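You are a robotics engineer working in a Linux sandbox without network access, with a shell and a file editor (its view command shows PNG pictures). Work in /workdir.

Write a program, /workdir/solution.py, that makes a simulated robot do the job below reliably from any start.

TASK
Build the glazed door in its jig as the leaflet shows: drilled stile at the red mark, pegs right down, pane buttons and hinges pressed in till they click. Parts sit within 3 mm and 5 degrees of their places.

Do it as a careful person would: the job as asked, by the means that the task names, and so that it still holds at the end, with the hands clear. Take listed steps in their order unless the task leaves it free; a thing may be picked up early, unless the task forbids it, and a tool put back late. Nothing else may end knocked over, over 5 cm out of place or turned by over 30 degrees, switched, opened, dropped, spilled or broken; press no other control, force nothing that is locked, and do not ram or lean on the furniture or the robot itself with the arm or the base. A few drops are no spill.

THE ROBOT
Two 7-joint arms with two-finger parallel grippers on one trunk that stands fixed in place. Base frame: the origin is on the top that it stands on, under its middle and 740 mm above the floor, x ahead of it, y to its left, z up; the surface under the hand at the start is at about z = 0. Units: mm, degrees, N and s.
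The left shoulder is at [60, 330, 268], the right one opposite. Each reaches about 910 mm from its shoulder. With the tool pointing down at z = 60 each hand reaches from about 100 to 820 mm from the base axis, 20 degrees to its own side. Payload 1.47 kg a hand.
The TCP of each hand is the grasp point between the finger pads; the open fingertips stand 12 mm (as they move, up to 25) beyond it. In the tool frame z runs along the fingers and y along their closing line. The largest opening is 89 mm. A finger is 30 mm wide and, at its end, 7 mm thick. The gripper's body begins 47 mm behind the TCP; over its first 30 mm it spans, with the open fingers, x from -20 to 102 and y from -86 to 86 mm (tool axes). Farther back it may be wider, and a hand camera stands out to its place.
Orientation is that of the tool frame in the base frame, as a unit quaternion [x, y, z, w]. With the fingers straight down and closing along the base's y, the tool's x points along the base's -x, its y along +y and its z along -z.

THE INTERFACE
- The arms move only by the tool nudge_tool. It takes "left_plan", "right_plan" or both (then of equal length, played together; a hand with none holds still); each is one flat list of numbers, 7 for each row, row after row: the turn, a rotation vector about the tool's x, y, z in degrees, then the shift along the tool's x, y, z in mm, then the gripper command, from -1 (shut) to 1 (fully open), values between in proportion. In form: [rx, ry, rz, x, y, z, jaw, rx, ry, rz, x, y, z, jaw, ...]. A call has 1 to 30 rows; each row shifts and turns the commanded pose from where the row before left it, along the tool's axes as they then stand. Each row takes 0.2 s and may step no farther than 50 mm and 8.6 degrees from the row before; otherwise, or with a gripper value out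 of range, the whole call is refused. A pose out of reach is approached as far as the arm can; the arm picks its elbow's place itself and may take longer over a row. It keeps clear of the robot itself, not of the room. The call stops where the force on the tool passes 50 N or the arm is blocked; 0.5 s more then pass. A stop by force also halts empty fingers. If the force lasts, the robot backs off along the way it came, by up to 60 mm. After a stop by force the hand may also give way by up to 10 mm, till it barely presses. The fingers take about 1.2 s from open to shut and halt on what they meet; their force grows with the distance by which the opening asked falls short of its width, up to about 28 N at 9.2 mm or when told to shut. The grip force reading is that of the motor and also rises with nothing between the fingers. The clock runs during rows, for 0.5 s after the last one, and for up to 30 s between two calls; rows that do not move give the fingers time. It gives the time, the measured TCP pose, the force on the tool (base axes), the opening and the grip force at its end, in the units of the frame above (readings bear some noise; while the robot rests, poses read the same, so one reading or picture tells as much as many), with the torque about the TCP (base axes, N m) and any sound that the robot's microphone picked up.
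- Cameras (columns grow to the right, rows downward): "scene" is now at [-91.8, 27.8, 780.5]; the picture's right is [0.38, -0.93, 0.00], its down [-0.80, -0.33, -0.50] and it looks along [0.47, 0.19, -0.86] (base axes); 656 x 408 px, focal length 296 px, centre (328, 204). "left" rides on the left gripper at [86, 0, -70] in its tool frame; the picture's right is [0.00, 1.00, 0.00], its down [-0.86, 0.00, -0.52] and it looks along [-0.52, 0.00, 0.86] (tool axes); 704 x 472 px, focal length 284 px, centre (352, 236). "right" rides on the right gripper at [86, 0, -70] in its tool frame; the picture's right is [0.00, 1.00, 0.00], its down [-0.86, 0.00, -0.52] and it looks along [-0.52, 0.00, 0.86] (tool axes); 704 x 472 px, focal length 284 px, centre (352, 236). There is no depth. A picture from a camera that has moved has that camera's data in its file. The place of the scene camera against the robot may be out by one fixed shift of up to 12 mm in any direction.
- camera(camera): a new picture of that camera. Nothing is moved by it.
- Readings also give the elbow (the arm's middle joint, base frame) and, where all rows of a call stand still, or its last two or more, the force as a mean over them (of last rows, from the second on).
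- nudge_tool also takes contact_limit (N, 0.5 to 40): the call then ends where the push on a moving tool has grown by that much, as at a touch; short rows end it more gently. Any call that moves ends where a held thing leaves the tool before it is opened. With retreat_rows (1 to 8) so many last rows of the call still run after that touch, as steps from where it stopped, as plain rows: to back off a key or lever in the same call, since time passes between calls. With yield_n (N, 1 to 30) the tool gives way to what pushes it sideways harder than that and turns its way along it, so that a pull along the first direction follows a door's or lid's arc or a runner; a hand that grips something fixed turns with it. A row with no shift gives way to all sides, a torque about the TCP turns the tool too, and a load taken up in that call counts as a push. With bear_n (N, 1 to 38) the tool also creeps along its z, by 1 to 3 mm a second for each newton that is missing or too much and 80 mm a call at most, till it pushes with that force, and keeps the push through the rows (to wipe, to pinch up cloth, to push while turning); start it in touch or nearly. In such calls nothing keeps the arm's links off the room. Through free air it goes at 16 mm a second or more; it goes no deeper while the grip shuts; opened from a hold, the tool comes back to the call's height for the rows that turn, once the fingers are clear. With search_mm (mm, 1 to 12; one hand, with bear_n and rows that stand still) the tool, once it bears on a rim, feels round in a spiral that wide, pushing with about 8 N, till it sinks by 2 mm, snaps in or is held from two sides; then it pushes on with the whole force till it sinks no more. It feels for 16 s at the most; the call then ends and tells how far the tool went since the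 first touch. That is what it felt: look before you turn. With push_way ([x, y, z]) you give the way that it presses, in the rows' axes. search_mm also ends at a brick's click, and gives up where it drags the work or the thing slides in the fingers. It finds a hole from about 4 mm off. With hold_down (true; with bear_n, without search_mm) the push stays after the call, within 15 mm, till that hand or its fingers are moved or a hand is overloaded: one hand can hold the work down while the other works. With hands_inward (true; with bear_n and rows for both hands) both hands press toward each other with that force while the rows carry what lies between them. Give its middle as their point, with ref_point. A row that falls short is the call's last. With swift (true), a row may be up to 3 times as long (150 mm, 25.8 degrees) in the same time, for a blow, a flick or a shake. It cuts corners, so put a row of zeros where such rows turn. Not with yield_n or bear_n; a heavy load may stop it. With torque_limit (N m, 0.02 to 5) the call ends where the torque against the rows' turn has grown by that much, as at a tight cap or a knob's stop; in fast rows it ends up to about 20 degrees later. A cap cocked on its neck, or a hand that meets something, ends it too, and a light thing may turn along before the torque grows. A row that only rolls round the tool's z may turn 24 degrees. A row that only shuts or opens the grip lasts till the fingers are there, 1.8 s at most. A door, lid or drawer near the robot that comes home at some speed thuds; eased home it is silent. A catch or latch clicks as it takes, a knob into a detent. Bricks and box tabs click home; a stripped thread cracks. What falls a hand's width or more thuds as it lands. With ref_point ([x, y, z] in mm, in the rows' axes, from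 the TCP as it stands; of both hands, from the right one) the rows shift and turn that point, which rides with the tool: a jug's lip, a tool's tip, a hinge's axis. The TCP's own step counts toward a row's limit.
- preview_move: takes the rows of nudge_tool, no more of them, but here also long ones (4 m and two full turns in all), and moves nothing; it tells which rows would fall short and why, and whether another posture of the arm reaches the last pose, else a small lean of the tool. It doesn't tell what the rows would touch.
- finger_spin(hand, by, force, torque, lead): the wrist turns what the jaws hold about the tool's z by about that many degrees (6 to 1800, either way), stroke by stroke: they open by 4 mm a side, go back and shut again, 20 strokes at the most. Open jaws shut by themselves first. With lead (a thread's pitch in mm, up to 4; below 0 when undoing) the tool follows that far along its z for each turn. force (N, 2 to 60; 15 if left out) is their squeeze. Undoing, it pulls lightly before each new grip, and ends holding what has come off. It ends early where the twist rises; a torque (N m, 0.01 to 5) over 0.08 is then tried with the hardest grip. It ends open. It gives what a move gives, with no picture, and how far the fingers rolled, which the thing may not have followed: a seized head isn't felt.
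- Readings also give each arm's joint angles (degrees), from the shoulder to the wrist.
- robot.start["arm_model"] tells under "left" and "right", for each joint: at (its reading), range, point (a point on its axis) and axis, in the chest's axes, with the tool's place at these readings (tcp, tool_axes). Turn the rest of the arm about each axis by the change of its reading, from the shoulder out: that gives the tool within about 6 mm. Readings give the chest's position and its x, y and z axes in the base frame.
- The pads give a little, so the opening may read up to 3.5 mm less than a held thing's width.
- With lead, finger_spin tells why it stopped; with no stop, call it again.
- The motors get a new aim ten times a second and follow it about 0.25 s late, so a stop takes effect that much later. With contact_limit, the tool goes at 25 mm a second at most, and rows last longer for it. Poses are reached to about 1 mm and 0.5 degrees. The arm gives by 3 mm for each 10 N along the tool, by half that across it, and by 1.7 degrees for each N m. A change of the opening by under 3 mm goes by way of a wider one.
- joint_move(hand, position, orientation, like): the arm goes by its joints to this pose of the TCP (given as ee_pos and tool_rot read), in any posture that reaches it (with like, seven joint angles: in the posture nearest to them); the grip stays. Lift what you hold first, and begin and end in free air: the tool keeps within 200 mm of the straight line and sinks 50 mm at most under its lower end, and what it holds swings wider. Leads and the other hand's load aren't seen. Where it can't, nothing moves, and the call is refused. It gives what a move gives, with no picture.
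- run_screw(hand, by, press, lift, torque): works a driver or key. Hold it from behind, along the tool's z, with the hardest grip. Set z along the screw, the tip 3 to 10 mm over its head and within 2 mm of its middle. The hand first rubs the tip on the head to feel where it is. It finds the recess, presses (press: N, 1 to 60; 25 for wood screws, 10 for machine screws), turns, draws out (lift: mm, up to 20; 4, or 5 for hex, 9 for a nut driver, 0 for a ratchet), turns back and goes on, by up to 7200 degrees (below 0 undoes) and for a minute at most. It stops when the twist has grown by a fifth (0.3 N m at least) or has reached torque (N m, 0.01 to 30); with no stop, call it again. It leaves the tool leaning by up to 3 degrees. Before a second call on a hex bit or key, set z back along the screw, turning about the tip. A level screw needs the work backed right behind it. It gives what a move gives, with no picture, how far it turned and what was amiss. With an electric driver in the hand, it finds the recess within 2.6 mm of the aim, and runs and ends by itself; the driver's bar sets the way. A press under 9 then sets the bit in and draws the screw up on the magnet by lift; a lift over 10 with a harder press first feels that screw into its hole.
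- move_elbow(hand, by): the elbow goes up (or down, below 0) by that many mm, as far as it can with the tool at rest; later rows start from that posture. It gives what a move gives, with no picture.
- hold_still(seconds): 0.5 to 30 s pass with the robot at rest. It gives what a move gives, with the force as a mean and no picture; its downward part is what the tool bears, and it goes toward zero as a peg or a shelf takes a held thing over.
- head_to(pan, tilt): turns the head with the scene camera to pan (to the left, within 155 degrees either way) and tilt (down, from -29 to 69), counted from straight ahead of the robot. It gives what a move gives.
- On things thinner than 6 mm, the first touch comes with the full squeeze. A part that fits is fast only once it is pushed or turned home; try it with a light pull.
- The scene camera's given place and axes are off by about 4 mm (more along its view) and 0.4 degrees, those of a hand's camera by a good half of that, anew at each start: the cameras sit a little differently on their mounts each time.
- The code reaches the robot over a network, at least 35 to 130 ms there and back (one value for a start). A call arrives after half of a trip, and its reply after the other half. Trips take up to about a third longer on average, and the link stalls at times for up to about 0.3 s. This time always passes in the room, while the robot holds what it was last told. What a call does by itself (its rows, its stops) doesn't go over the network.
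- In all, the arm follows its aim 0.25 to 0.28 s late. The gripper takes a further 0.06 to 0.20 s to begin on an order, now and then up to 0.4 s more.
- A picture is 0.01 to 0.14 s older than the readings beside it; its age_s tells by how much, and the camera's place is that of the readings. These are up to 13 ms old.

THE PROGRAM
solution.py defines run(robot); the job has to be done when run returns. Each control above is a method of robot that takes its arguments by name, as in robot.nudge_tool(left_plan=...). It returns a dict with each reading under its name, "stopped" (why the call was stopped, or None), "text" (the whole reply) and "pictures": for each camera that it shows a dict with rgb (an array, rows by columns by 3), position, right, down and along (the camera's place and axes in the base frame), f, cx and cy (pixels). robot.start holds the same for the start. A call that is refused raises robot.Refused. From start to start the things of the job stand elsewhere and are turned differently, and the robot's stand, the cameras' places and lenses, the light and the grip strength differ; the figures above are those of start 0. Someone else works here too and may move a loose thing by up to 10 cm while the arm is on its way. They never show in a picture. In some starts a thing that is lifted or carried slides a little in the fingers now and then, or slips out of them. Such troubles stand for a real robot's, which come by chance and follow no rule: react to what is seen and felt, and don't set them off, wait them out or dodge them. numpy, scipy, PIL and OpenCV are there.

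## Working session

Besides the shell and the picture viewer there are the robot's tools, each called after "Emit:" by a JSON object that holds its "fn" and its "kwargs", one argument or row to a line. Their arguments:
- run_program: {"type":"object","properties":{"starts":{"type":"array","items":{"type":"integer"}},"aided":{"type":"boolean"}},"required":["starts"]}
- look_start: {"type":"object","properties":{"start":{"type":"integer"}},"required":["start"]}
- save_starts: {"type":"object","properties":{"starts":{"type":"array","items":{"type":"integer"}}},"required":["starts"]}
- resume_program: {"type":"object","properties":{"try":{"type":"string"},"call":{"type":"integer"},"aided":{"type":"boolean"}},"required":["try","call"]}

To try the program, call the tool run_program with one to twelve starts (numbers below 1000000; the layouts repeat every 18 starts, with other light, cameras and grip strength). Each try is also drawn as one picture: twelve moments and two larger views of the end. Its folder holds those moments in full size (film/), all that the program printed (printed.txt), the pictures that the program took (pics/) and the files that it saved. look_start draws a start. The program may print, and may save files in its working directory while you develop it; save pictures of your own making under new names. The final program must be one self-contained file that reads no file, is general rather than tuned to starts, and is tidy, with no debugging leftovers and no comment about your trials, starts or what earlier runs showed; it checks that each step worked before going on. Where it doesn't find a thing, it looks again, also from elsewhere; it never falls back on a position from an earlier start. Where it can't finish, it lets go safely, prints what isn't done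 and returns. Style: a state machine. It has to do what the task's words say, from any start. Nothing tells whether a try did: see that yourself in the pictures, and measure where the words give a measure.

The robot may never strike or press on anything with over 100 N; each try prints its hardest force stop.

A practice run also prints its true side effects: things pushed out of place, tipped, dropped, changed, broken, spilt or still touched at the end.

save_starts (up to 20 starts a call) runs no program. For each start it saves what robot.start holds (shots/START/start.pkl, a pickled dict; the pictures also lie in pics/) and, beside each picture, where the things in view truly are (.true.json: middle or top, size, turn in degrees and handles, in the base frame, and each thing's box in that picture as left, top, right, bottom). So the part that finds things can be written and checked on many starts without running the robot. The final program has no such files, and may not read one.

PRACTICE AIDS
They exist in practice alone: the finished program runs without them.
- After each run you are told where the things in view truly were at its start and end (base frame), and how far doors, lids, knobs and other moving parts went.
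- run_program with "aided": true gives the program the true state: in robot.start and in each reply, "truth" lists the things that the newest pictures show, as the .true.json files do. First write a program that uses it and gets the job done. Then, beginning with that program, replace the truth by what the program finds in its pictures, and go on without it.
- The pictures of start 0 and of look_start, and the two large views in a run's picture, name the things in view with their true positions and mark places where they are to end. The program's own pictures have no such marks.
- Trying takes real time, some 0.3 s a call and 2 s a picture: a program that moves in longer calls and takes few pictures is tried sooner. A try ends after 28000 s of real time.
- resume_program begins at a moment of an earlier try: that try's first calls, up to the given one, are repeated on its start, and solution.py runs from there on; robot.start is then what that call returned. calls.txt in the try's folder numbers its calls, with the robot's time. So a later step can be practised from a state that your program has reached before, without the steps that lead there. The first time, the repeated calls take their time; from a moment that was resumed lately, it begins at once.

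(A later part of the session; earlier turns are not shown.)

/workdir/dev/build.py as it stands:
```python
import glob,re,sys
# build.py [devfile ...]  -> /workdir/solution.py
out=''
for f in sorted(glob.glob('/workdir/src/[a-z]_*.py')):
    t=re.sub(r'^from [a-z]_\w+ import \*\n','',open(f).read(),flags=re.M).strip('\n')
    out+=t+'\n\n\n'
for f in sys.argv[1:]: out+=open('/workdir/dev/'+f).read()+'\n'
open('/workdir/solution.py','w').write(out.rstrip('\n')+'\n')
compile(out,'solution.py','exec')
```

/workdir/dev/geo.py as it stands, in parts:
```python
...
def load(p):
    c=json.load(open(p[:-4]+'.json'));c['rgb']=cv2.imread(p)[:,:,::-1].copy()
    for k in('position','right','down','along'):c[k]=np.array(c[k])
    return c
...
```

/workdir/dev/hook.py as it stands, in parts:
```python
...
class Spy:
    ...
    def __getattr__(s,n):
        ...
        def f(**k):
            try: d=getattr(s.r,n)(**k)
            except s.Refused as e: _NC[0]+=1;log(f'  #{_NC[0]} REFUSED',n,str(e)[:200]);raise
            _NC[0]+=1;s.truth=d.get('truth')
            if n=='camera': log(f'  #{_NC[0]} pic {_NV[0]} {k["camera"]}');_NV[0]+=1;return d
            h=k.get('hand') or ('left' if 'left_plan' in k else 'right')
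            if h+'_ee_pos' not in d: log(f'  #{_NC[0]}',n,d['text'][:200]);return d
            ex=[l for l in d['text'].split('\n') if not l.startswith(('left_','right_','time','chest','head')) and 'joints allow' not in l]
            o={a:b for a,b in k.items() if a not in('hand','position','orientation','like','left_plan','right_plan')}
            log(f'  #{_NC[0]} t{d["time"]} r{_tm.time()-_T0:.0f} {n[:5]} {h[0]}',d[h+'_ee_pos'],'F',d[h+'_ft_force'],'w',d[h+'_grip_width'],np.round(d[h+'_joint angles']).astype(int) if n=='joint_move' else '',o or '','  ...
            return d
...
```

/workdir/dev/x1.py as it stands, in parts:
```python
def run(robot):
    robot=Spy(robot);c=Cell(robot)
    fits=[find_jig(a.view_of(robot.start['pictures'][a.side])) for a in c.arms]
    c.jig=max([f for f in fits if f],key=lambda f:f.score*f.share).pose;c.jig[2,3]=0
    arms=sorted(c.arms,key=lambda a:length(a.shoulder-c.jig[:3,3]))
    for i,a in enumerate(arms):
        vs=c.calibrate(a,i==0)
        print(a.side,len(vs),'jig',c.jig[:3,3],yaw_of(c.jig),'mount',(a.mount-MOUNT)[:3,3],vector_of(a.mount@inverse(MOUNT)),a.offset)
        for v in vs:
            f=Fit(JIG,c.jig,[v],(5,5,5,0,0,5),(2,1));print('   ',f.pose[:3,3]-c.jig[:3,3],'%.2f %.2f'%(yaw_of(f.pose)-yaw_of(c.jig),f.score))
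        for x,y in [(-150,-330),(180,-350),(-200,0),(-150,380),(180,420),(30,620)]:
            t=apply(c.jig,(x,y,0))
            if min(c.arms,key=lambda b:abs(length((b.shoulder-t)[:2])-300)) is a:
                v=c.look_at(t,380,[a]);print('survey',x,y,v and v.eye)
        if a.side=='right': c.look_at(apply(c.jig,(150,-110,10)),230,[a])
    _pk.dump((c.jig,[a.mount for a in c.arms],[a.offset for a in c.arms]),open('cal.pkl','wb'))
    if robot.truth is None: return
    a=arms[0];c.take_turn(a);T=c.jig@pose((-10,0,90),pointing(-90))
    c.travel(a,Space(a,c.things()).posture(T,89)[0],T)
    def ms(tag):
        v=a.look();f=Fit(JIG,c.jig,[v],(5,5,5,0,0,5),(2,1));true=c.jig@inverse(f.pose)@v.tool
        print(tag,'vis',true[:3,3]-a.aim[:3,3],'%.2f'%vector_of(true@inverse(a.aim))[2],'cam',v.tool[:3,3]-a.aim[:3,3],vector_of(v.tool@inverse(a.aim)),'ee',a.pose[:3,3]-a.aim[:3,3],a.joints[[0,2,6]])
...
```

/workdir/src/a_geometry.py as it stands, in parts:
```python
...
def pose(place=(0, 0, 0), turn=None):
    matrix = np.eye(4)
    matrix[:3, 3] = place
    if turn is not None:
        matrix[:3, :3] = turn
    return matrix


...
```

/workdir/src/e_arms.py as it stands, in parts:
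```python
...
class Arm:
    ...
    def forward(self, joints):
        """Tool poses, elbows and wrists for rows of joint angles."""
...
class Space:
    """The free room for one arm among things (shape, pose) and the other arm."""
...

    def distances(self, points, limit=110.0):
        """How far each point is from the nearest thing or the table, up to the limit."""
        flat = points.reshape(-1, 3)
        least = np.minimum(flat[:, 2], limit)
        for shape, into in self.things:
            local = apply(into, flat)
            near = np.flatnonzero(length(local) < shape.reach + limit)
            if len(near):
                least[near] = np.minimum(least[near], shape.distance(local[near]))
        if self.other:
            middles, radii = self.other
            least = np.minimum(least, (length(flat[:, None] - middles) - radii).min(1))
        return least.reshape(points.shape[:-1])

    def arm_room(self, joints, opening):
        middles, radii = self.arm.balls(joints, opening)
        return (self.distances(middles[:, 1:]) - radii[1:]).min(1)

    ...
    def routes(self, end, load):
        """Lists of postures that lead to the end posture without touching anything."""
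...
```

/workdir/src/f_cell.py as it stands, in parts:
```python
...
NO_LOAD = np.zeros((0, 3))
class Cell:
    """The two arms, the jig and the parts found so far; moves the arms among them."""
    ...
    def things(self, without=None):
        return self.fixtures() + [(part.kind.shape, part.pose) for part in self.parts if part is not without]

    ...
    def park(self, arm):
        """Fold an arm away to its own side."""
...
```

```bash
cd /workdir/dev; cat > mock.py <<'E'
import pickle,sys
sys.path.insert(0,'/workdir/src')
import numpy as np
class Mock:
    class Refused(Exception): pass
    def __init__(s,n,verbose=True): s.start=pickle.load(open(f'/workdir/shots/{n}/start.pkl','rb'));s.d=dict(s.start);s.verbose=verbose
    def joint_move(s,hand,position,orientation,like):
        if s.verbose: print('jm',hand,np.round(position),np.round(like))
        s.d.update({hand+'_ee_pos':position,hand+'_tool_rot':orientation,hand+'_joint angles':like});return s.d
E
python3 - <<'E'
from mock import *
from f_cell import *
np.set_printoptions(suppress=True,precision=1,linewidth=200)
r=Mock(0);c=Cell(r);c.jig=pose((330,110,0))
a=c.arms[1];sp=Space(a,c.things(),c.arms[0])
for h in(-75,-100,-125,-150,-50):
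    q=np.array([h,-40,0,140,0,80,-120.]);print(sp.arm_room(q,89),a.forward(q)[0][0][:3,3],[len(w) for w in sp.routes(q,NO_LOAD)])
c.park(a)
E
grep -n -i "refus" ../runs/005_start0/calls.txt | head -3; head -4 ../runs/005_start0/calls.txt
```

```text
[25.] [ 132.1 -599.   296.3] [2, 2, 2, 2, 2, 2, 3, 4, 2, 2, 3, 4]
[25.] [  11.6 -604.3  296.3] [2, 2, 2, 2, 2, 4, 2, 4]
[25.] [ -99.8 -558.1  296.3] [2, 2, 2, 2, 2, 4, 2, 4]
[25.] [-181.3 -469.2  296.3] [2, 2, 2, 2, 2, 4, 2, 4]
[25.] [ 239.1 -543.3  296.3] [1, 2, 1, 1, 1, 2, 1, 1, 1, 2, 1, 1, 1, 2, 2, 2, 3, 2, 2, 2, 3, 4, 2, 2, 2, 3, 4]
1 3.8 s joint_move
2 7.2 s joint_move
3 7.3 s camera
4 8.5 s joint_move
```

```bash
cd /workdir; sed -i 's/def distances(self, points, limit=110.0)/def distances(self, points, limit=130.0)/' src/e_arms.py; sed -i "s/except s.Refused as e: _NC\[0\]+=1;log(f'  #{_NC\[0\]} REFUSED',n,str(e)\[:200\]);raise/except s.Refused as e: log('  REFUSED',n,str(e)[:200],k.get('hand'),np.round(k.get('position',0)),np.round(k.get('like',0)));raise/" dev/hook.py; sed -i "s/print('   ',f.pose/log('   ',f.pose/; s/print('survey'/log('survey'/" dev/x1.py; python3 dev/build.py hook.py x1.py
```

```text
(no output)
```

Emit:
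{"fn": "run_program", "kwargs": {
  "starts": [19,21,22,25,28,32]
}}

```text
start 19: the program ran to its end; ended at 62 s after 64 calls; force stops 0; side effects: none; picture: runs/006_start19/film.png
truly, at the start (base frame, mm): drilled hinge stile middle [272.0, 266.0, 9.0], turned 0.0 degrees; plain stile middle [293.0, 344.0, 9.0], turned -1.0 degrees; door rail middle [158.0, 442.0, 9.0], turned -9.0 degrees; door rail middle [433.0, 632.0, 9.0], turned -174.0 degrees; long glazing bar middle [347.0, -231.0, 9.0], turned -84.0 degrees; short glazing bar middle [471.0, -236.0, 9.0], turned 34.0 degrees; corner peg middle [440.0, 207.0, 21.0], turned -90.0 degrees; frosted pane middle [191.0, -189.0, 16.0], turned -90.0 degrees; corner peg middle [440.0, 165.0, 21.0], turned -90.0 degrees; frosted pane middle [189.0, -320.0, 16.0], turned -87.0 degrees; corner peg middle [440.0, 123.0, 21.0], turned -90.0 degrees; frosted pane middle [275.0, -193.0, 16.0], turned -87.0 degrees; corner peg middle [440.0, 81.0, 21.0], turned -90.0 degrees; frosted pane middle [264.0, -326.0, 16.0], turned -89.0 degrees; pane button middle [440.0, 39.0, 17.0], turned -90.0 degrees; pane button middle [440.0, -3.0, 17.0], turned -90.0 degrees
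truly, at the end (base frame, mm): drilled hinge stile middle [272.0, 266.0, 9.0], turned 0.0 degrees; plain stile middle [293.0, 344.0, 9.0], turned -1.0 degrees; door rail middle [158.0, 442.0, 9.0], turned -9.0 degrees; door rail middle [433.0, 632.0, 9.0], turned -174.0 degrees; long glazing bar middle [347.0, -231.0, 9.0], turned -84.0 degrees; short glazing bar middle [471.0, -236.0, 9.0], turned 34.0 degrees; frosted pane middle [191.0, -189.0, 16.0], turned -90.0 degrees; frosted pane middle [189.0, -320.0, 16.0], turned -87.0 degrees; frosted pane middle [275.0, -193.0, 16.0], turned -87.0 degrees; frosted pane middle [264.0, -326.0, 16.0], turned -89.0 degrees; pane button middle [440.0, 39.0, 17.0], turned -90.0 degrees; pane button middle [440.0, -3.0, 17.0], turned -90.0 degrees; pane button middle [440.0, -45.0, 17.0], turned -90.0 degrees; pane button middle [403.0, -131.0, 11.0], turned 43.0 degrees; cup hinge middle [544.0, 471.0, 31.0], turned -172.0 degrees; cup hinge middle [425.0, 557.0, 31.0], turned -30.0 degrees
left 5 jig [280.03  60.25   0.  ] 0.07432882483697233 mount [-1.47 -0.43 -1.8 ] [ 0.07 -0.16  0.05] [-0.46  0.78 -0.58]
right 3 jig [280.03  60.25   0.  ] 0.07432882483697233 mount [-0.88  1.71 -0.98] [-0.08 -0.02 -0.02] [-0.48 -0.2   0.2 ]

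start 21: the program ran to its end; ended at 62 s after 64 calls; force stops 0; side effects: none; picture: runs/006_start21/film.png
truly, at the start (base frame, mm): drilled hinge stile middle [254.0, 262.0, 9.0], turned 3.0 degrees; plain stile middle [292.0, 351.0, 9.0], turned -2.0 degrees; door rail middle [240.0, 422.0, 9.0], turned -1.0 degrees; long glazing bar middle [358.0, -267.0, 9.0], turned -92.0 degrees; short glazing bar middle [517.0, -288.0, 9.0], turned -120.0 degrees; corner peg middle [440.0, 207.0, 21.0], turned -90.0 degrees; frosted pane middle [205.0, -181.0, 16.0], turned -90.0 degrees; corner peg middle [440.0, 165.0, 21.0], turned -90.0 degrees; frosted pane middle [207.0, -324.0, 16.0], turned -90.0 degrees; corner peg middle [440.0, 123.0, 21.0], turned -90.0 degrees; frosted pane middle [279.0, -189.0, 16.0], turned -90.0 degrees; corner peg middle [440.0, 81.0, 21.0], turned -90.0 degrees; frosted pane middle [282.0, -327.0, 16.0], turned -89.0 degrees; pane button middle [440.0, 39.0, 17.0], turned -90.0 degrees; pane button middle [414.0, -14.0, 10.0], turned 24.0 degrees; pane button middle [408.0, -54.0, 10.0], turned -119.0 degrees
truly, at the end (base frame, mm): drilled hinge stile middle [254.0, 262.0, 9.0], turned 3.0 degrees; plain stile middle [292.0, 351.0, 9.0], turned -2.0 degrees; door rail middle [240.0, 422.0, 9.0], turned -1.0 degrees; door rail middle [62.0, 490.0, 9.0], turned -2.0 degrees; long glazing bar middle [358.0, -267.0, 9.0], turned -92.0 degrees; short glazing bar middle [517.0, -288.0, 9.0], turned -120.0 degrees; frosted pane middle [205.0, -181.0, 16.0], turned -90.0 degrees; frosted pane middle [207.0, -324.0, 16.0], turned -90.0 degrees; frosted pane middle [279.0, -189.0, 16.0], turned -90.0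 degrees; frosted pane middle [282.0, -327.0, 16.0], turned -89.0 degrees; pane button middle [440.0, 39.0, 17.0], turned -90.0 degrees; pane button middle [414.0, -14.0, 10.0], turned 24.0 degrees; pane button middle [408.0, -54.0, 10.0], turned -119.0 degrees; pane button middle [410.0, -100.0, 10.0], turned 62.0 degrees; cup hinge middle [535.0, 405.0, 31.0], turned 20.0 degrees; cup hinge middle [324.0, 585.0, 31.0], turned 5.0 degrees
left 5 jig [279.78  60.16   0.  ] 0.04268153991283196 mount [ 0.78 -1.67 -1.6 ] [ 0.03 -0.1  -0.26] [-0.6  -0.66 -0.37]
right 3 jig [279.78  60.16   0.  ] 0.04268153991283196 mount [-0.89 -0.8  -0.3 ] [ 0.15  0.06 -0.09] [ 0.49 -0.25  0.36]

start 22: the program ran to its end; ended at 45 s after 32 calls; force stops 0; side effects: none; picture: runs/006_start22/film.png
truly, at the start (base frame, mm): drilled hinge stile middle [330.0, -131.0, 9.0], turned -132.0 degrees; plain stile middle [289.0, -70.0, 9.0], turned 45.0 degrees; door rail middle [198.0, -58.0, 9.0], turned 45.0 degrees; door rail middle [124.0, -36.0, 9.0], turned 46.0 degrees; long glazing bar middle [782.0, -654.0, 9.0], turned -131.0 degrees; short glazing bar middle [831.0, -402.0, 9.0], turned -47.0 degrees; corner peg middle [483.0, -73.0, 21.0], turned -45.0 degrees; frosted pane middle [583.0, -531.0, 16.0], turned -46.0 degrees; corner peg middle [513.0, -103.0, 21.0], turned -45.0 degrees; frosted pane middle [685.0, -606.0, 16.0], turned -42.0 degrees; corner peg middle [542.0, -132.0, 21.0], turned -45.0 degrees; frosted pane middle [649.0, -467.0, 16.0], turned -45.0 degrees; corner peg middle [572.0, -162.0, 21.0], turned -45.0 degrees; frosted pane middle [742.0, -560.0, 16.0], turned -45.0 degrees; pane button middle [602.0, -192.0, 17.0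], turned -45.0 degrees; pane button middle [631.0, -221.0, 17.0], turned -45.0 degrees
truly, at the end (base frame, mm): drilled hinge stile middle [330.0, -131.0, 9.0], turned -132.0 degrees; plain stile middle [289.0, -70.0, 9.0], turned 45.0 degrees; door rail middle [198.0, -58.0, 9.0], turned 45.0 degrees; door rail middle [124.0, -36.0, 9.0], turned 46.0 degrees; long glazing bar middle [782.0, -654.0, 9.0], turned -131.0 degrees; short glazing bar middle [831.0, -402.0, 9.0], turned -47.0 degrees; corner peg middle [483.0, -73.0, 21.0], turned -45.0 degrees; frosted pane middle [583.0, -531.0, 16.0], turned -46.0 degrees; corner peg middle [513.0, -103.0, 21.0], turned -45.0 degrees; frosted pane middle [685.0, -606.0, 16.0], turned -42.0 degrees; corner peg middle [542.0, -132.0, 21.0], turned -45.0 degrees; frosted pane middle [649.0, -467.0, 16.0], turned -45.0 degrees; frosted pane middle [742.0, -560.0, 16.0], turned -45.0 degrees; pane button middle [602.0, -192.0, 17.0], turned -45.0 degrees; pane button middle [631.0, -221.0, 17.0], turned -45.0 degrees; pane button middle [661.0, -251.0, 17.0], turned -45.0 degrees
right 5 jig [ 474.  -290.2    0. ] 44.87274010363774 mount [ 0.66 -0.16  2.26] [-0.01  0.17 -0.18] [0.06 0.4  0.25]
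left 5 jig [ 474.  -290.2    0. ] 44.87274010363774 mount [-0.04 -0.84  3.01] [-0.1  -0.06  0.25] [ 1.08  0.08 -0.46]

start 25: the program ran to its end; ended at 49 s after 37 calls; force stops 0; side effects: none; picture: runs/006_start25/film.png
truly, at the start (base frame, mm): drilled hinge stile middle [378.0, -159.0, 9.0], turned 45.0 degrees; plain stile middle [318.0, -97.0, 9.0], turned 47.0 degrees; door rail middle [100.0, -91.0, 9.0], turned -149.0 degrees; door rail middle [243.0, -444.0, 9.0], turned 143.0 degrees; long glazing bar middle [784.0, -482.0, 9.0], turned -56.0 degrees; short glazing bar middle [908.0, -353.0, 9.0], turned -178.0 degrees; corner peg middle [518.0, -108.0, 21.0], turned -45.0 degrees; frosted pane middle [623.0, -570.0, 16.0], turned -41.0 degrees; corner peg middle [548.0, -138.0, 21.0], turned -45.0 degrees; frosted pane middle [715.0, -659.0, 16.0], turned -44.0 degrees; corner peg middle [578.0, -168.0, 21.0], turned -45.0 degrees; frosted pane middle [679.0, -514.0, 16.0], turned -53.0 degrees; corner peg middle [607.0, -197.0, 21.0], turned -45.0 degrees; frosted pane middle [782.0, -602.0, 16.0], turned -51.0 degrees; pane button middle [621.0, -247.0, 10.0], turned -110.0 degrees; pane button middle [667.0, -257.0, 17.0], turned -45.0 degrees
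truly, at the end (base frame, mm): drilled hinge stile middle [378.0, -159.0, 9.0], turned 45.0 degrees; plain stile middle [318.0, -97.0, 9.0], turned 47.0 degrees; door rail middle [100.0, -91.0, 9.0], turned -149.0 degrees; door rail middle [243.0, -444.0, 9.0], turned 143.0 degrees; long glazing bar middle [784.0, -482.0, 9.0], turned -56.0 degrees; short glazing bar middle [908.0, -353.0, 9.0], turned -178.0 degrees; corner peg middle [518.0, -108.0, 21.0], turned -45.0 degrees; frosted pane middle [623.0, -570.0, 16.0], turned -41.0 degrees; corner peg middle [548.0, -138.0, 21.0], turned -45.0 degrees; frosted pane middle [715.0, -659.0, 16.0], turned -44.0 degrees; corner peg middle [578.0, -168.0, 21.0], turned -45.0 degrees; frosted pane middle [679.0, -514.0, 16.0], turned -53.0 degrees; frosted pane middle [782.0, -602.0, 16.0], turned -51.0 degrees; pane button middle [667.0, -257.0, 17.0], turned -45.0 degrees; cup hinge middle [454.0, 118.0, 31.0], turned 52.0 degrees; cup hinge middle [139.0, 99.0, 31.0], turned -57.0 degrees
right 5 jig [ 508.97 -325.41    0.  ] 45.06543717027824 mount [-0.34  0.51  1.27] [-0.25  0.07 -0.06] [-0.52  0.43  0.36]
left 5 jig [ 508.97 -325.41    0.  ] 45.06543717027824 mount [ 1.62  0.64 -3.54] [-0.03  0.17  0.24] [ 0.43  1.02 -0.56]

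start 28: the program ran to its end; ended at 64 s after 85 calls; force stops 0; side effects: none; picture: runs/006_start28/film.png
truly, at the start (base frame, mm): drilled hinge stile middle [318.0, 213.0, 9.0], turned -3.0 degrees; plain stile middle [288.0, 298.0, 9.0], turned 2.0 degrees; door rail middle [319.0, 377.0, 9.0], turned 0.0 degrees; door rail middle [397.0, 541.0, 9.0], turned -108.0 degrees; long glazing bar middle [400.0, -313.0, 9.0], turned -89.0 degrees; short glazing bar middle [532.0, -311.0, 9.0], turned 81.0 degrees; corner peg middle [490.0, 157.0, 21.0], turned -90.0 degrees; frosted pane middle [239.0, -245.0, 16.0], turned -94.0 degrees; corner peg middle [490.0, 115.0, 21.0], turned -90.0 degrees; frosted pane middle [239.0, -362.0, 16.0], turned -87.0 degrees; corner peg middle [490.0, 73.0, 21.0], turned -90.0 degrees; frosted pane middle [327.0, -244.0, 16.0], turned -96.0 degrees; corner peg middle [490.0, 31.0, 21.0], turned -90.0 degrees; frosted pane middle [327.0, -379.0, 16.0], turned -93.0 degrees; pane button middle [465.0, -11.0, 12.0], turned 85.0 degrees; pane button middle [490.0, -53.0, 17.0], turned -90.0 degrees
truly, at the end (base frame, mm): drilled hinge stile middle [318.0, 213.0, 9.0], turned -3.0 degrees; plain stile middle [288.0, 298.0, 9.0], turned 2.0 degrees; door rail middle [319.0, 377.0, 9.0], turned 0.0 degrees; door rail middle [397.0, 541.0, 9.0], turned -108.0 degrees; long glazing bar middle [400.0, -313.0, 9.0], turned -89.0 degrees; short glazing bar middle [532.0, -311.0, 9.0], turned 81.0 degrees; corner peg middle [490.0, 157.0, 21.0], turned -90.0 degrees; frosted pane middle [239.0, -245.0, 16.0], turned -94.0 degrees; frosted pane middle [239.0, -362.0, 16.0], turned -87.0 degrees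; corner peg middle [490.0, 73.0, 21.0], turned -90.0 degrees; frosted pane middle [327.0, -244.0, 16.0], turned -96.0 degrees; corner peg middle [490.0, 31.0, 21.0], turned -90.0 degrees; frosted pane middle [327.0, -379.0, 16.0], turned -93.0 degrees; pane button middle [465.0, -11.0, 12.0], turned 85.0 degrees; pane button middle [490.0, -53.0, 17.0], turned -90.0 degrees; pane button middle [490.0, -95.0, 17.0], turned -90.0 degrees
left 5 jig [330.07   9.72   0.  ] -0.029934181373994832 mount [-0.68  0.72  2.36] [ 0.05  0.12 -0.13] [ 1.13  0.88 -0.55]
right 3 jig [330.07   9.72   0.  ] -0.029934181373994832 mount [-0.89  0.09  1.29] [-0.06  0.16 -0.02] [-0.29  0.72  0.23]

start 32: the program ran to its end; ended at 49 s after 45 calls; force stops 0; side effects: none; picture: runs/006_start32/film.png
truly, at the start (base frame, mm): drilled hinge stile middle [366.0, -78.0, 9.0], turned -3.0 degrees; plain stile middle [406.0, -6.0, 9.0], turned -1.0 degrees; door rail middle [305.0, 69.0, 9.0], turned -4.0 degrees; door rail middle [236.0, 178.0, 9.0], turned 164.0 degrees; long glazing bar middle [135.0, -632.0, 9.0], turned 92.0 degrees; short glazing bar middle [450.0, -651.0, 9.0], turned -44.0 degrees; corner peg middle [490.0, -143.0, 21.0], turned -90.0 degrees; frosted pane middle [239.0, -539.0, 16.0], turned -93.0 degrees; corner peg middle [490.0, -185.0, 21.0], turned -90.0 degrees; frosted pane middle [241.0, -671.0, 16.0], turned -90.0 degrees; corner peg middle [490.0, -227.0, 21.0], turned -90.0 degrees; frosted pane middle [330.0, -535.0, 16.0], turned -88.0 degrees; corner peg middle [490.0, -269.0, 21.0], turned -90.0 degrees; frosted pane middle [328.0, -668.0, 16.0], turned -94.0 degrees; pane button middle [490.0, -311.0, 17.0], turned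 -90.0 degrees; pane button middle [490.0, -353.0, 17.0], turned -90.0 degrees
truly, at the end (base frame, mm): drilled hinge stile middle [366.0, -78.0, 9.0], turned -3.0 degrees; plain stile middle [406.0, -6.0, 9.0], turned -1.0 degrees; door rail middle [305.0, 69.0, 9.0], turned -4.0 degrees; door rail middle [236.0, 178.0, 9.0], turned 164.0 degrees; long glazing bar middle [135.0, -632.0, 9.0], turned 92.0 degrees; short glazing bar middle [450.0, -651.0, 9.0], turned -44.0 degrees; corner peg middle [490.0, -143.0, 21.0], turned -90.0 degrees; frosted pane middle [239.0, -539.0, 16.0], turned -93.0 degrees; corner peg middle [490.0, -185.0, 21.0], turned -90.0 degrees; frosted pane middle [241.0, -671.0, 16.0], turned -90.0 degrees; corner peg middle [490.0, -227.0, 21.0], turned -90.0 degrees; frosted pane middle [330.0, -535.0, 16.0], turned -88.0 degrees; corner peg middle [490.0, -269.0, 21.0], turned -90.0 degrees; frosted pane middle [328.0, -668.0, 16.0], turned -94.0 degrees; pane button middle [490.0, -311.0, 17.0], turned -90.0 degrees; pane button middle [490.0, -353.0, 17.0], turned -90.0 degrees
right 5 jig [ 329.72 -289.74    0.  ] -0.0788253313678645 mount [-1.41 -0.21  1.41] [-0.15  0.01 -0.17] [0.25 0.29 0.29]
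left 5 jig [ 329.72 -289.74    0.  ] -0.0788253313678645 mount [-1.68 -0.49 -0.24] [-0.05 -0.05 -0.02] [ 0.52 -1.   -0.27]
```

```bash
cd /workdir; ls runs; grep -e REFUSED -e None -e stopped runs/0{06,07,08,09,10,11}*/log.txt | cut -c1-220
```

```text
002_start1
003_start0
004_start0
005_start0
006_start19
006_start21
006_start22
006_start25
006_start28
006_start32
runs/006_start19/log.txt:  REFUSED joint_move it found no way there; nothing moved left [130. 389. 290.] [ 16. -89.  -1. 156. -17. 116.  99.]
runs/006_start19/log.txt:  REFUSED joint_move it found no way there; nothing moved left [130. 389. 290.] [ 16. -89.  -1. 156. -17. 116.  99.]
runs/006_start19/log.txt:  REFUSED joint_move it found no way there; nothing moved left [130. 389. 290.] [ 16. -89.  -1. 156. -17. 116.  99.]
runs/006_start19/log.txt:  REFUSED joint_move it found no way there; nothing moved left [130. 389. 290.] [ 16. -89.  -1. 156. -17. 116.  99.]
runs/006_start19/log.txt:  REFUSED joint_move it found no way there; nothing moved left [155. 396. 290.] [  5. -75.  -3. 154. -16. 109. 120.]
runs/006_start19/log.txt:  REFUSED joint_move it found no way there; nothing moved left [155. 396. 290.] [  5. -75.  -3. 154. -16. 109. 120.]
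runs/006_start19/log.txt:  REFUSED joint_move it found no way there; nothing moved left [155. 396. 290.] [  5. -75.  -3. 154. -16. 109. 120.]
runs/006_start19/log.txt:  REFUSED joint_move it found no way there; nothing moved left [155. 396. 290.] [  5. -75.  -3. 154. -16. 109. 120.]
runs/006_start19/log.txt:  REFUSED joint_move it found no way there; nothing moved left [104. 396. 290.] [   2. -103.   -0.  157.  -15.  117.   54.]
runs/006_start19/log.txt:  REFUSED joint_move it found no way there; nothing moved left [149. 369. 302.] [ 12. -87.   1. 154. -13. 111.  78.]
runs/006_start19/log.txt:  REFUSED joint_move it found no way there; nothing moved left [104. 396. 290.] [   2. -103.   -0.  157.  -15.  117.   54.]
runs/006_start19/log.txt:  REFUSED joint_move it found no way there; nothing moved left [104. 396. 290.] [   2. -103.   -0.  157.  -15.  117.   54.]
runs/006_start19/log.txt:survey -150 380 None
runs/006_start19/log.txt:  REFUSED joint_move it found no way there; nothing moved right [284. 116. 172.] [ 66.  20.   0.  99.  -5.  75. 162.]
runs/006_start19/log.txt:  REFUSED joint_move it found no way there; nothing moved right [284. 116. 172.] [ 66.  20.   0.  99.  -5.  75. 162.]
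runs/006_start19/log.txt:  REFUSED joint_move it found no way there; nothing moved right [284. 116. 172.] [ 66.  20.   0.  99.  -5.  75. 162.]
runs/006_start19/log.txt:  REFUSED joint_move it found no way there; nothing moved right [284. 116. 172.] [ 66.  20.   0.  99.  -5.  75. 162.]
runs/006_start19/log.txt:  REFUSED joint_move it found no way there; nothing moved right [250.  63. 124.] [ 54.   2.  10. 133.  -1.  45.  69.]
runs/006_start19/log.txt:  REFUSED joint_move it found no way there; nothing moved right [250.  63. 124.] [ 54.   2.  10. 133.  -1.  45.  69.]
runs/006_start19/log.txt:  REFUSED joint_move it found no way there; nothing moved right [250.  63. 124.] [ 54.   2.  10. 133.  -1.  45.  69.]
runs/006_start19/log.txt:  REFUSED joint_move it found no way there; nothing moved right [250.  63. 124.] [ 54.   2.  10. 133.  -1.  45.  69.]
runs/006_start19/log.txt:  REFUSED joint_move it found no way there; nothing moved right [303. -15. 272.] [ 48. -18.   2. 129.   5.  66. -86.]
runs/006_start19/log.txt:  REFUSED joint_move it found no way there; nothing moved right [182.  48. 324.] [ 79. -15.  -3. 116.  -6.  80. 126.]
runs/006_start19/log.txt:  REFUSED joint_move it found no way there; nothing moved right [182.  48. 324.] [ 79. -15.  -3. 116.  -6.  80. 126.]
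runs/006_start19/log.txt:  REFUSED joint_move it found no way there; nothing moved right [284. -19. 283.] [  51.  -24.    4.  133.   -2.   64. -149.]
runs/006_start19/log.txt:  REFUSED joint_move it found no way there; nothing moved right [284. -19. 283.] [  51.  -24.    4.  133.   -2.   64. -149.]
runs/006_start19/log.txt:  REFUSED joint_move it found no way there; nothing moved right [284. -19. 283.] [  51.  -24.    4.  133.   -2.   64. -149.]
runs/006_start19/log.txt:  REFUSED joint_move it found no way there; nothing moved right [ 156. -314.  290.] [  -3.  -74.   -7.  153.    6.  109. -123.]
runs/006_start19/log.txt:  REFUSED joint_move it found no way there; nothing moved right [ 156. -314.  290.] [  -3.  -74.   -7.  153.    6.  109. -123.]
runs/006_start19/log.txt:  REFUSED joint_move it found no way there; nothing moved right [ 156. -314.  290.] [  -3.  -74.   -7.  153.    6.  109. -123.]
runs/006_start19/log.txt:  REFUSED joint_move it found no way there; nothing moved right [ 156. -314.  290.] [  -3.  -74.   -7.  153.    6.  109. -123.]
runs/006_start21/log.txt:  REFUSED joint_move it found no way there; nothing moved left [129. 389. 290.] [ 16. -89.  -1. 156. -17. 116.  99.]
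runs/006_start21/log.txt:  REFUSED joint_move it found no way there; nothing moved left [129. 389. 290.] [ 16. -89.  -1. 156. -17. 116.  99.]
runs/006_start21/log.txt:  REFUSED joint_move it found no way there; nothing moved left [129. 389. 290.] [ 16. -89.  -1. 156. -17. 116.  99.]
runs/006_start21/log.txt:  REFUSED joint_move it found no way there; nothing moved left [129. 389. 290.] [ 16. -89.  -1. 156. -17. 116.  99.]
runs/006_start21/log.txt:  REFUSED joint_move it found no way there; nothing moved left [155. 396. 290.] [  5. -75.  -3. 154. -16. 109. 120.]
runs/006_start21/log.txt:  REFUSED joint_move it found no way there; nothing moved left [155. 396. 290.] [  5. -75.  -3. 154. -16. 109. 120.]
runs/006_start21/log.txt:  REFUSED joint_move it found no way there; nothing moved left [155. 396. 290.] [  5. -75.  -3. 154. -16. 109. 120.]
runs/006_start21/log.txt:  REFUSED joint_move it found no way there; nothing moved left [155. 396. 290.] [  5. -75.  -3. 154. -16. 109. 120.]
runs/006_start21/log.txt:  REFUSED joint_move it found no way there; nothing moved left [104. 396. 290.] [   2. -103.   -0.  157.  -15.  117.   54.]
runs/006_start21/log.txt:  REFUSED joint_move it found no way there; nothing moved left [149. 369. 303.] [ 12. -87.   1. 154. -13. 111.  78.]
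runs/006_start21/log.txt:  REFUSED joint_move it found no way there; nothing moved left [104. 396. 290.] [   2. -103.   -0.  157.  -15.  117.   54.]
runs/006_start21/log.txt:  REFUSED joint_move it found no way there; nothing moved left [104. 396. 290.] [   2. -103.   -0.  157.  -15.  117.   54.]
runs/006_start21/log.txt:survey -150 380 None
runs/006_start21/log.txt:  REFUSED joint_move it found no way there; nothing moved right [284. 116. 172.] [ 66.  19.   0.  99.  -5.  75. 162.]
runs/006_start21/log.txt:  REFUSED joint_move it found no way there; nothing moved right [284. 116. 172.] [ 66.  19.   0.  99.  -5.  75. 162.]
runs/006_start21/log.txt:  REFUSED joint_move it found no way there; nothing moved right [284. 116. 172.] [ 66.  19.   0.  99.  -5.  75. 162.]
runs/006_start21/log.txt:  REFUSED joint_move it found no way there; nothing moved right [284. 116. 172.] [ 66.  19.   0.  99.  -5.  75. 162.]
runs/006_start21/log.txt:  REFUSED joint_move it found no way there; nothing moved right [250.  62. 124.] [ 54.   2.  10. 133.  -1.  45.  69.]
runs/006_start21/log.txt:  REFUSED joint_move it found no way there; nothing moved right [250.  62. 124.] [ 54.   2.  10. 133.  -1.  45.  69.]
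runs/006_start21/log.txt:  REFUSED joint_move it found no way there; nothing moved right [250.  62. 124.] [ 54.   2.  10. 133.  -1.  45.  69.]
runs/006_start21/log.txt:  REFUSED joint_move it found no way there; nothing moved right [250.  62. 124.] [ 54.   2.  10. 133.  -1.  45.  69.]
runs/006_start21/log.txt:  REFUSED joint_move it found no way there; nothing moved right [304. -15. 271.] [ 47. -18.   2. 129.   5.  66. -86.]
runs/006_start21/log.txt:  REFUSED joint_move it found no way there; nothing moved right [181.  48. 324.] [ 79. -15.  -3. 116.  -6.  80. 126.]
runs/006_start21/log.txt:  REFUSED joint_move it found no way there; nothing moved right [181.  48. 324.] [ 79. -15.  -3. 116.  -6.  80. 126.]
runs/006_start21/log.txt:  REFUSED joint_move it found no way there; nothing moved right [283. -18. 283.] [  51.  -24.    4.  133.   -2.   64. -149.]
runs/006_start21/log.txt:  REFUSED joint_move it found no way there; nothing moved right [283. -18. 283.] [  51.  -24.    4.  133.   -2.   64. -149.]
runs/006_start21/log.txt:  REFUSED joint_move it found no way there; nothing moved right [283. -18. 283.] [  51.  -24.    4.  133.   -2.   64. -149.]
runs/006_start21/log.txt:  REFUSED joint_move it found no way there; nothing moved right [ 156. -314.  290.] [  -3.  -74.   -7.  153.    6.  109. -123.]
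runs/006_start21/log.txt:  REFUSED joint_move it found no way there; nothing moved right [ 156. -314.  290.] [  -3.  -74.   -7.  153.    6.  109. -123.]
runs/006_start21/log.txt:  REFUSED joint_move it found no way there; nothing moved right [ 156. -314.  290.] [  -3.  -74.   -7.  153.    6.  109. -123.]
runs/006_start21/log.txt:  REFUSED joint_move it found no way there; nothing moved right [ 156. -314.  290.] [  -3.  -74.   -7.  153.    6.  109. -123.]
runs/006_start25/log.txt:  REFUSED joint_move it found no way there; nothing moved right [ 134. -214.  290.] [ 15. -87.   5. 158.  21. 104. -69.]
runs/006_start25/log.txt:  REFUSED joint_move it found no way there; nothing moved right [ 134. -214.  290.] [ 15. -87.   5. 158.  21. 104. -69.]
runs/006_start25/log.txt:  REFUSED joint_move it found no way there; nothing moved right [ 134. -214.  290.] [ 15. -87.   5. 158.  21. 104. -69.]
runs/006_start25/log.txt:  REFUSED joint_move it found no way there; nothing moved right [ 134. -214.  290.] [ 15. -87.   5. 158.  21. 104. -69.]
runs/006_start28/log.txt:  REFUSED joint_move it found no way there; nothing moved left [129. 390. 290.] [-32. -98. -10. 158.  -3. 107. -33.]
runs/006_start28/log.txt:  REFUSED joint_move it found no way there; nothing moved left [129. 390. 290.] [-32. -98. -10. 158.  -3. 107. -33.]
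runs/006_start28/log.txt:  REFUSED joint_move it found no way there; nothing moved left [129. 390. 290.] [-32. -98. -10. 158.  -3. 107. -33.]
runs/006_start28/log.txt:  REFUSED joint_move it found no way there; nothing moved left [129. 390. 290.] [-32. -98. -10. 158.  -3. 107. -33.]
runs/006_start28/log.txt:  REFUSED joint_move it found no way there; nothing moved left [136. 415. 290.] [-16. -92. -22. 155. -11. 106. -51.]
runs/006_start28/log.txt:  REFUSED joint_move it found no way there; nothing moved left [136. 415. 290.] [-16. -92. -22. 155. -11. 106. -51.]
runs/006_start28/log.txt:  REFUSED joint_move it found no way there; nothing moved left [136. 415. 290.] [-16. -92. -22. 155. -11. 106. -51.]
runs/006_start28/log.txt:  REFUSED joint_move it found no way there; nothing moved left [136. 415. 290.] [-16. -92. -22. 155. -11. 106. -51.]
runs/006_start28/log.txt:  REFUSED joint_move it found no way there; nothing moved right [305.  60. 172.] [ 49.   9.  15. 115. -15.  66. 135.]
runs/006_start28/log.txt:  REFUSED joint_move it found no way there; nothing moved right [305.  60. 172.] [ 49.   9.  15. 115. -15.  66. 135.]
runs/006_start28/log.txt:  REFUSED joint_move it found no way there; nothing moved right [305.  60. 172.] [ 49.   9.  15. 115. -15.  66. 135.]
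runs/006_start28/log.txt:  REFUSED joint_move it found no way there; nothing moved right [305.  60. 172.] [ 49.   9.  15. 115. -15.  66. 135.]
runs/006_start28/log.txt:  REFUSED joint_move it found no way there; nothing moved right [324.  65. 172.] [ 65.  13.  -5. 108.  -8.  71. 147.]
runs/006_start28/log.txt:  REFUSED joint_move it found no way there; nothing moved right [324.  65. 172.] [ 65.  13.  -5. 108.  -8.  71. 147.]
runs/006_start28/log.txt:  REFUSED joint_move it found no way there; nothing moved right [324.  65. 172.] [ 65.  13.  -5. 108.  -8.  71. 147.]
runs/006_start28/log.txt:  REFUSED joint_move it found no way there; nothing moved right [324.  65. 172.] [ 65.  13.  -5. 108.  -8.  71. 147.]
runs/006_start28/log.txt:  REFUSED joint_move it found no way there; nothing moved right [343.  64. 172.] [ 57.  17.  -1. 103.  -5.  74. 162.]
runs/006_start28/log.txt:  REFUSED joint_move it found no way there; nothing moved right [343.  64. 172.] [ 57.  17.  -1. 103.  -5.  74. 162.]
runs/006_start28/log.txt:  REFUSED joint_move it found no way there; nothing moved right [343.  64. 172.] [ 57.  17.  -1. 103.  -5.  74. 162.]
runs/006_start28/log.txt:  REFUSED joint_move it found no way there; nothing moved right [343.  64. 172.] [ 57.  17.  -1. 103.  -5.  74. 162.]
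runs/006_start28/log.txt:  REFUSED joint_move it found no way there; nothing moved right [280.  27. 242.] [ 55. -12.  10. 128. -15.  62.  90.]
runs/006_start28/log.txt:  REFUSED joint_move it found no way there; nothing moved right [304.  -6. 264.] [ 50. -15.   7. 127.  -7.  67.  34.]
runs/006_start28/log.txt:  REFUSED joint_move it found no way there; nothing moved right [280.  27. 242.] [ 55. -12.  10. 128. -15.  62.  90.]
runs/006_start28/log.txt:  REFUSED joint_move it found no way there; nothing moved right [280.  27. 242.] [ 55. -12.  10. 128. -15.  62.  90.]
runs/006_start28/log.txt:  REFUSED joint_move it found no way there; nothing moved right [288.  43. 242.] [ 77.  -4. -11. 120. -16.  69. 111.]
runs/006_start28/log.txt:  REFUSED joint_move it found no way there; nothing moved right [308.   2. 266.] [ 61. -11.  -3. 122.  -8.  71.  44.]
runs/006_start28/log.txt:  REFUSED joint_move it found no way there; nothing moved right [288.  43. 242.] [ 77.  -4. -11. 120. -16.  69. 111.]
runs/006_start28/log.txt:  REFUSED joint_move it found no way there; nothing moved right [288.  43. 242.] [ 77.  -4. -11. 120. -16.  69. 111.]
runs/006_start28/log.txt:  REFUSED joint_move it found no way there; nothing moved right [338.   7. 248.] [ 51.  -7.  -0. 121.  -0.  66.  69.]
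runs/006_start28/log.txt:  REFUSED joint_move it found no way there; nothing moved right [338.   7. 248.] [ 51.  -7.  -0. 121.  -0.  66.  69.]
runs/006_start28/log.txt:  REFUSED joint_move it found no way there; nothing moved right [338.   7. 248.] [ 51.  -7.  -0. 121.  -0.  66.  69.]
runs/006_start28/log.txt:  REFUSED joint_move it found no way there; nothing moved right [338.   7. 248.] [ 51.  -7.  -0. 121.  -0.  66.  69.]
runs/006_start28/log.txt:  REFUSED joint_move it found no way there; nothing moved right [327.   2. 248.] [ 46.  -9.   4. 123.   1.  66. 159.]
runs/006_start28/log.txt:  REFUSED joint_move it found no way there; nothing moved right [329.  -6. 259.] [ 45. -11.   5. 123.   1.  67.  91.]
runs/006_start28/log.txt:  REFUSED joint_move it found no way there; nothing moved right [327.   2. 248.] [ 46.  -9.   4. 123.   1.  66. 159.]
runs/006_start28/log.txt:  REFUSED joint_move it found no way there; nothing moved right [327.   2. 248.] [ 46.  -9.   4. 123.   1.  66. 159.]
runs/006_start28/log.txt:  REFUSED joint_move it found no way there; nothing moved right [ 154. -276.  290.] [ 28. -80.  14. 155.  -1. 105.  90.]
runs/006_start28/log.txt:  REFUSED joint_move it found no way there; nothing moved right [ 154. -276.  290.] [ 28. -80.  14. 155.  -1. 105.  90.]
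runs/006_start28/log.txt:  REFUSED joint_move it found no way there; nothing moved right [ 154. -276.  290.] [ 28. -80.  14. 155.  -1. 105.  90.]
runs/006_start28/log.txt:  REFUSED joint_move it found no way there; nothing moved right [ 154. -276.  290.] [ 28. -80.  14. 155.  -1. 105.  90.]
runs/006_start28/log.txt:  REFUSED joint_move it found no way there; nothing moved right [ 136. -295.  290.] [ 31. -94.  11. 157.  -3. 109.  60.]
runs/006_start28/log.txt:  REFUSED joint_move it found no way there; nothing moved right [ 156. -272.  309.] [ 29. -81.  11. 152.  -2. 104.  75.]
runs/006_start28/log.txt:  REFUSED joint_move it found no way there; nothing moved right [ 136. -295.  290.] [ 31. -94.  11. 157.  -3. 109.  60.]
runs/006_start28/log.txt:  REFUSED joint_move it found no way there; nothing moved right [ 136. -295.  290.] [ 31. -94.  11. 157.  -3. 109.  60.]
runs/006_start28/log.txt:  REFUSED joint_move it found no way there; nothing moved right [ 136. -346.  290.] [-26. -97.  -8. 158.   5. 111. -54.]
runs/006_start28/log.txt:  REFUSED joint_move it found no way there; nothing moved right [ 136. -346.  290.] [-26. -97.  -8. 158.   5. 111. -54.]
runs/006_start28/log.txt:  REFUSED joint_move it found no way there; nothing moved right [ 136. -346.  290.] [-26. -97.  -8. 158.   5. 111. -54.]
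runs/006_start28/log.txt:  REFUSED joint_move it found no way there; nothing moved right [ 136. -346.  290.] [-26. -97.  -8. 158.   5. 111. -54.]
runs/006_start28/log.txt:survey -150 -330 None
runs/006_start32/log.txt:  REFUSED joint_move it found no way there; nothing moved right [ 130. -340.  290.] [  4. -89. -17. 154.  -2. 113. -87.]
runs/006_start32/log.txt:  REFUSED joint_move it found no way there; nothing moved right [ 130. -340.  290.] [  4. -89. -17. 154.  -2. 113. -87.]
runs/006_start32/log.txt:  REFUSED joint_move it found no way there; nothing moved right [ 130. -340.  290.] [  4. -89. -17. 154.  -2. 113. -87.]
runs/006_start32/log.txt:  REFUSED joint_move it found no way there; nothing moved right [ 130. -340.  290.] [  4. -89. -17. 154.  -2. 113. -87.]
runs/006_start32/log.txt:  REFUSED joint_move it found no way there; nothing moved right [ 104. -334.  290.] [-27. -95. -11. 155.   5. 119. -84.]
runs/006_start32/log.txt:  REFUSED joint_move it found no way there; nothing moved right [ 104. -334.  290.] [-27. -95. -11. 155.   5. 119. -84.]
runs/006_start32/log.txt:  REFUSED joint_move it found no way there; nothing moved right [ 104. -334.  290.] [-27. -95. -11. 155.   5. 119. -84.]
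runs/006_start32/log.txt:  REFUSED joint_move it found no way there; nothing moved right [ 104. -334.  290.] [-27. -95. -11. 155.   5. 119. -84.]
runs/006_start32/log.txt:  REFUSED joint_move it found no way there; nothing moved right [  86. -264.  290.] [ 46. -92.  19. 154.   4. 114.  78.]
runs/006_start32/log.txt:  REFUSED joint_move it found no way there; nothing moved right [  86. -264.  290.] [ 46. -92.  19. 154.   4. 114.  78.]
runs/006_start32/log.txt:  REFUSED joint_move it found no way there; nothing moved right [  86. -264.  290.] [ 46. -92.  19. 154.   4. 114.  78.]
runs/006_start32/log.txt:  REFUSED joint_move it found no way there; nothing moved right [  86. -264.  290.] [ 46. -92.  19. 154.   4. 114.  78.]
runs/006_start32/log.txt:survey -200 0 Nonegrep: runs/007*/log.txt: No such file or directory
grep: runs/008*/log.txt: No such file or directory
grep: runs/009*/log.txt: No such file or directory
grep: runs/010*/log.txt: No such file or directory
grep: runs/011*/log.txt: No such file or directory
```

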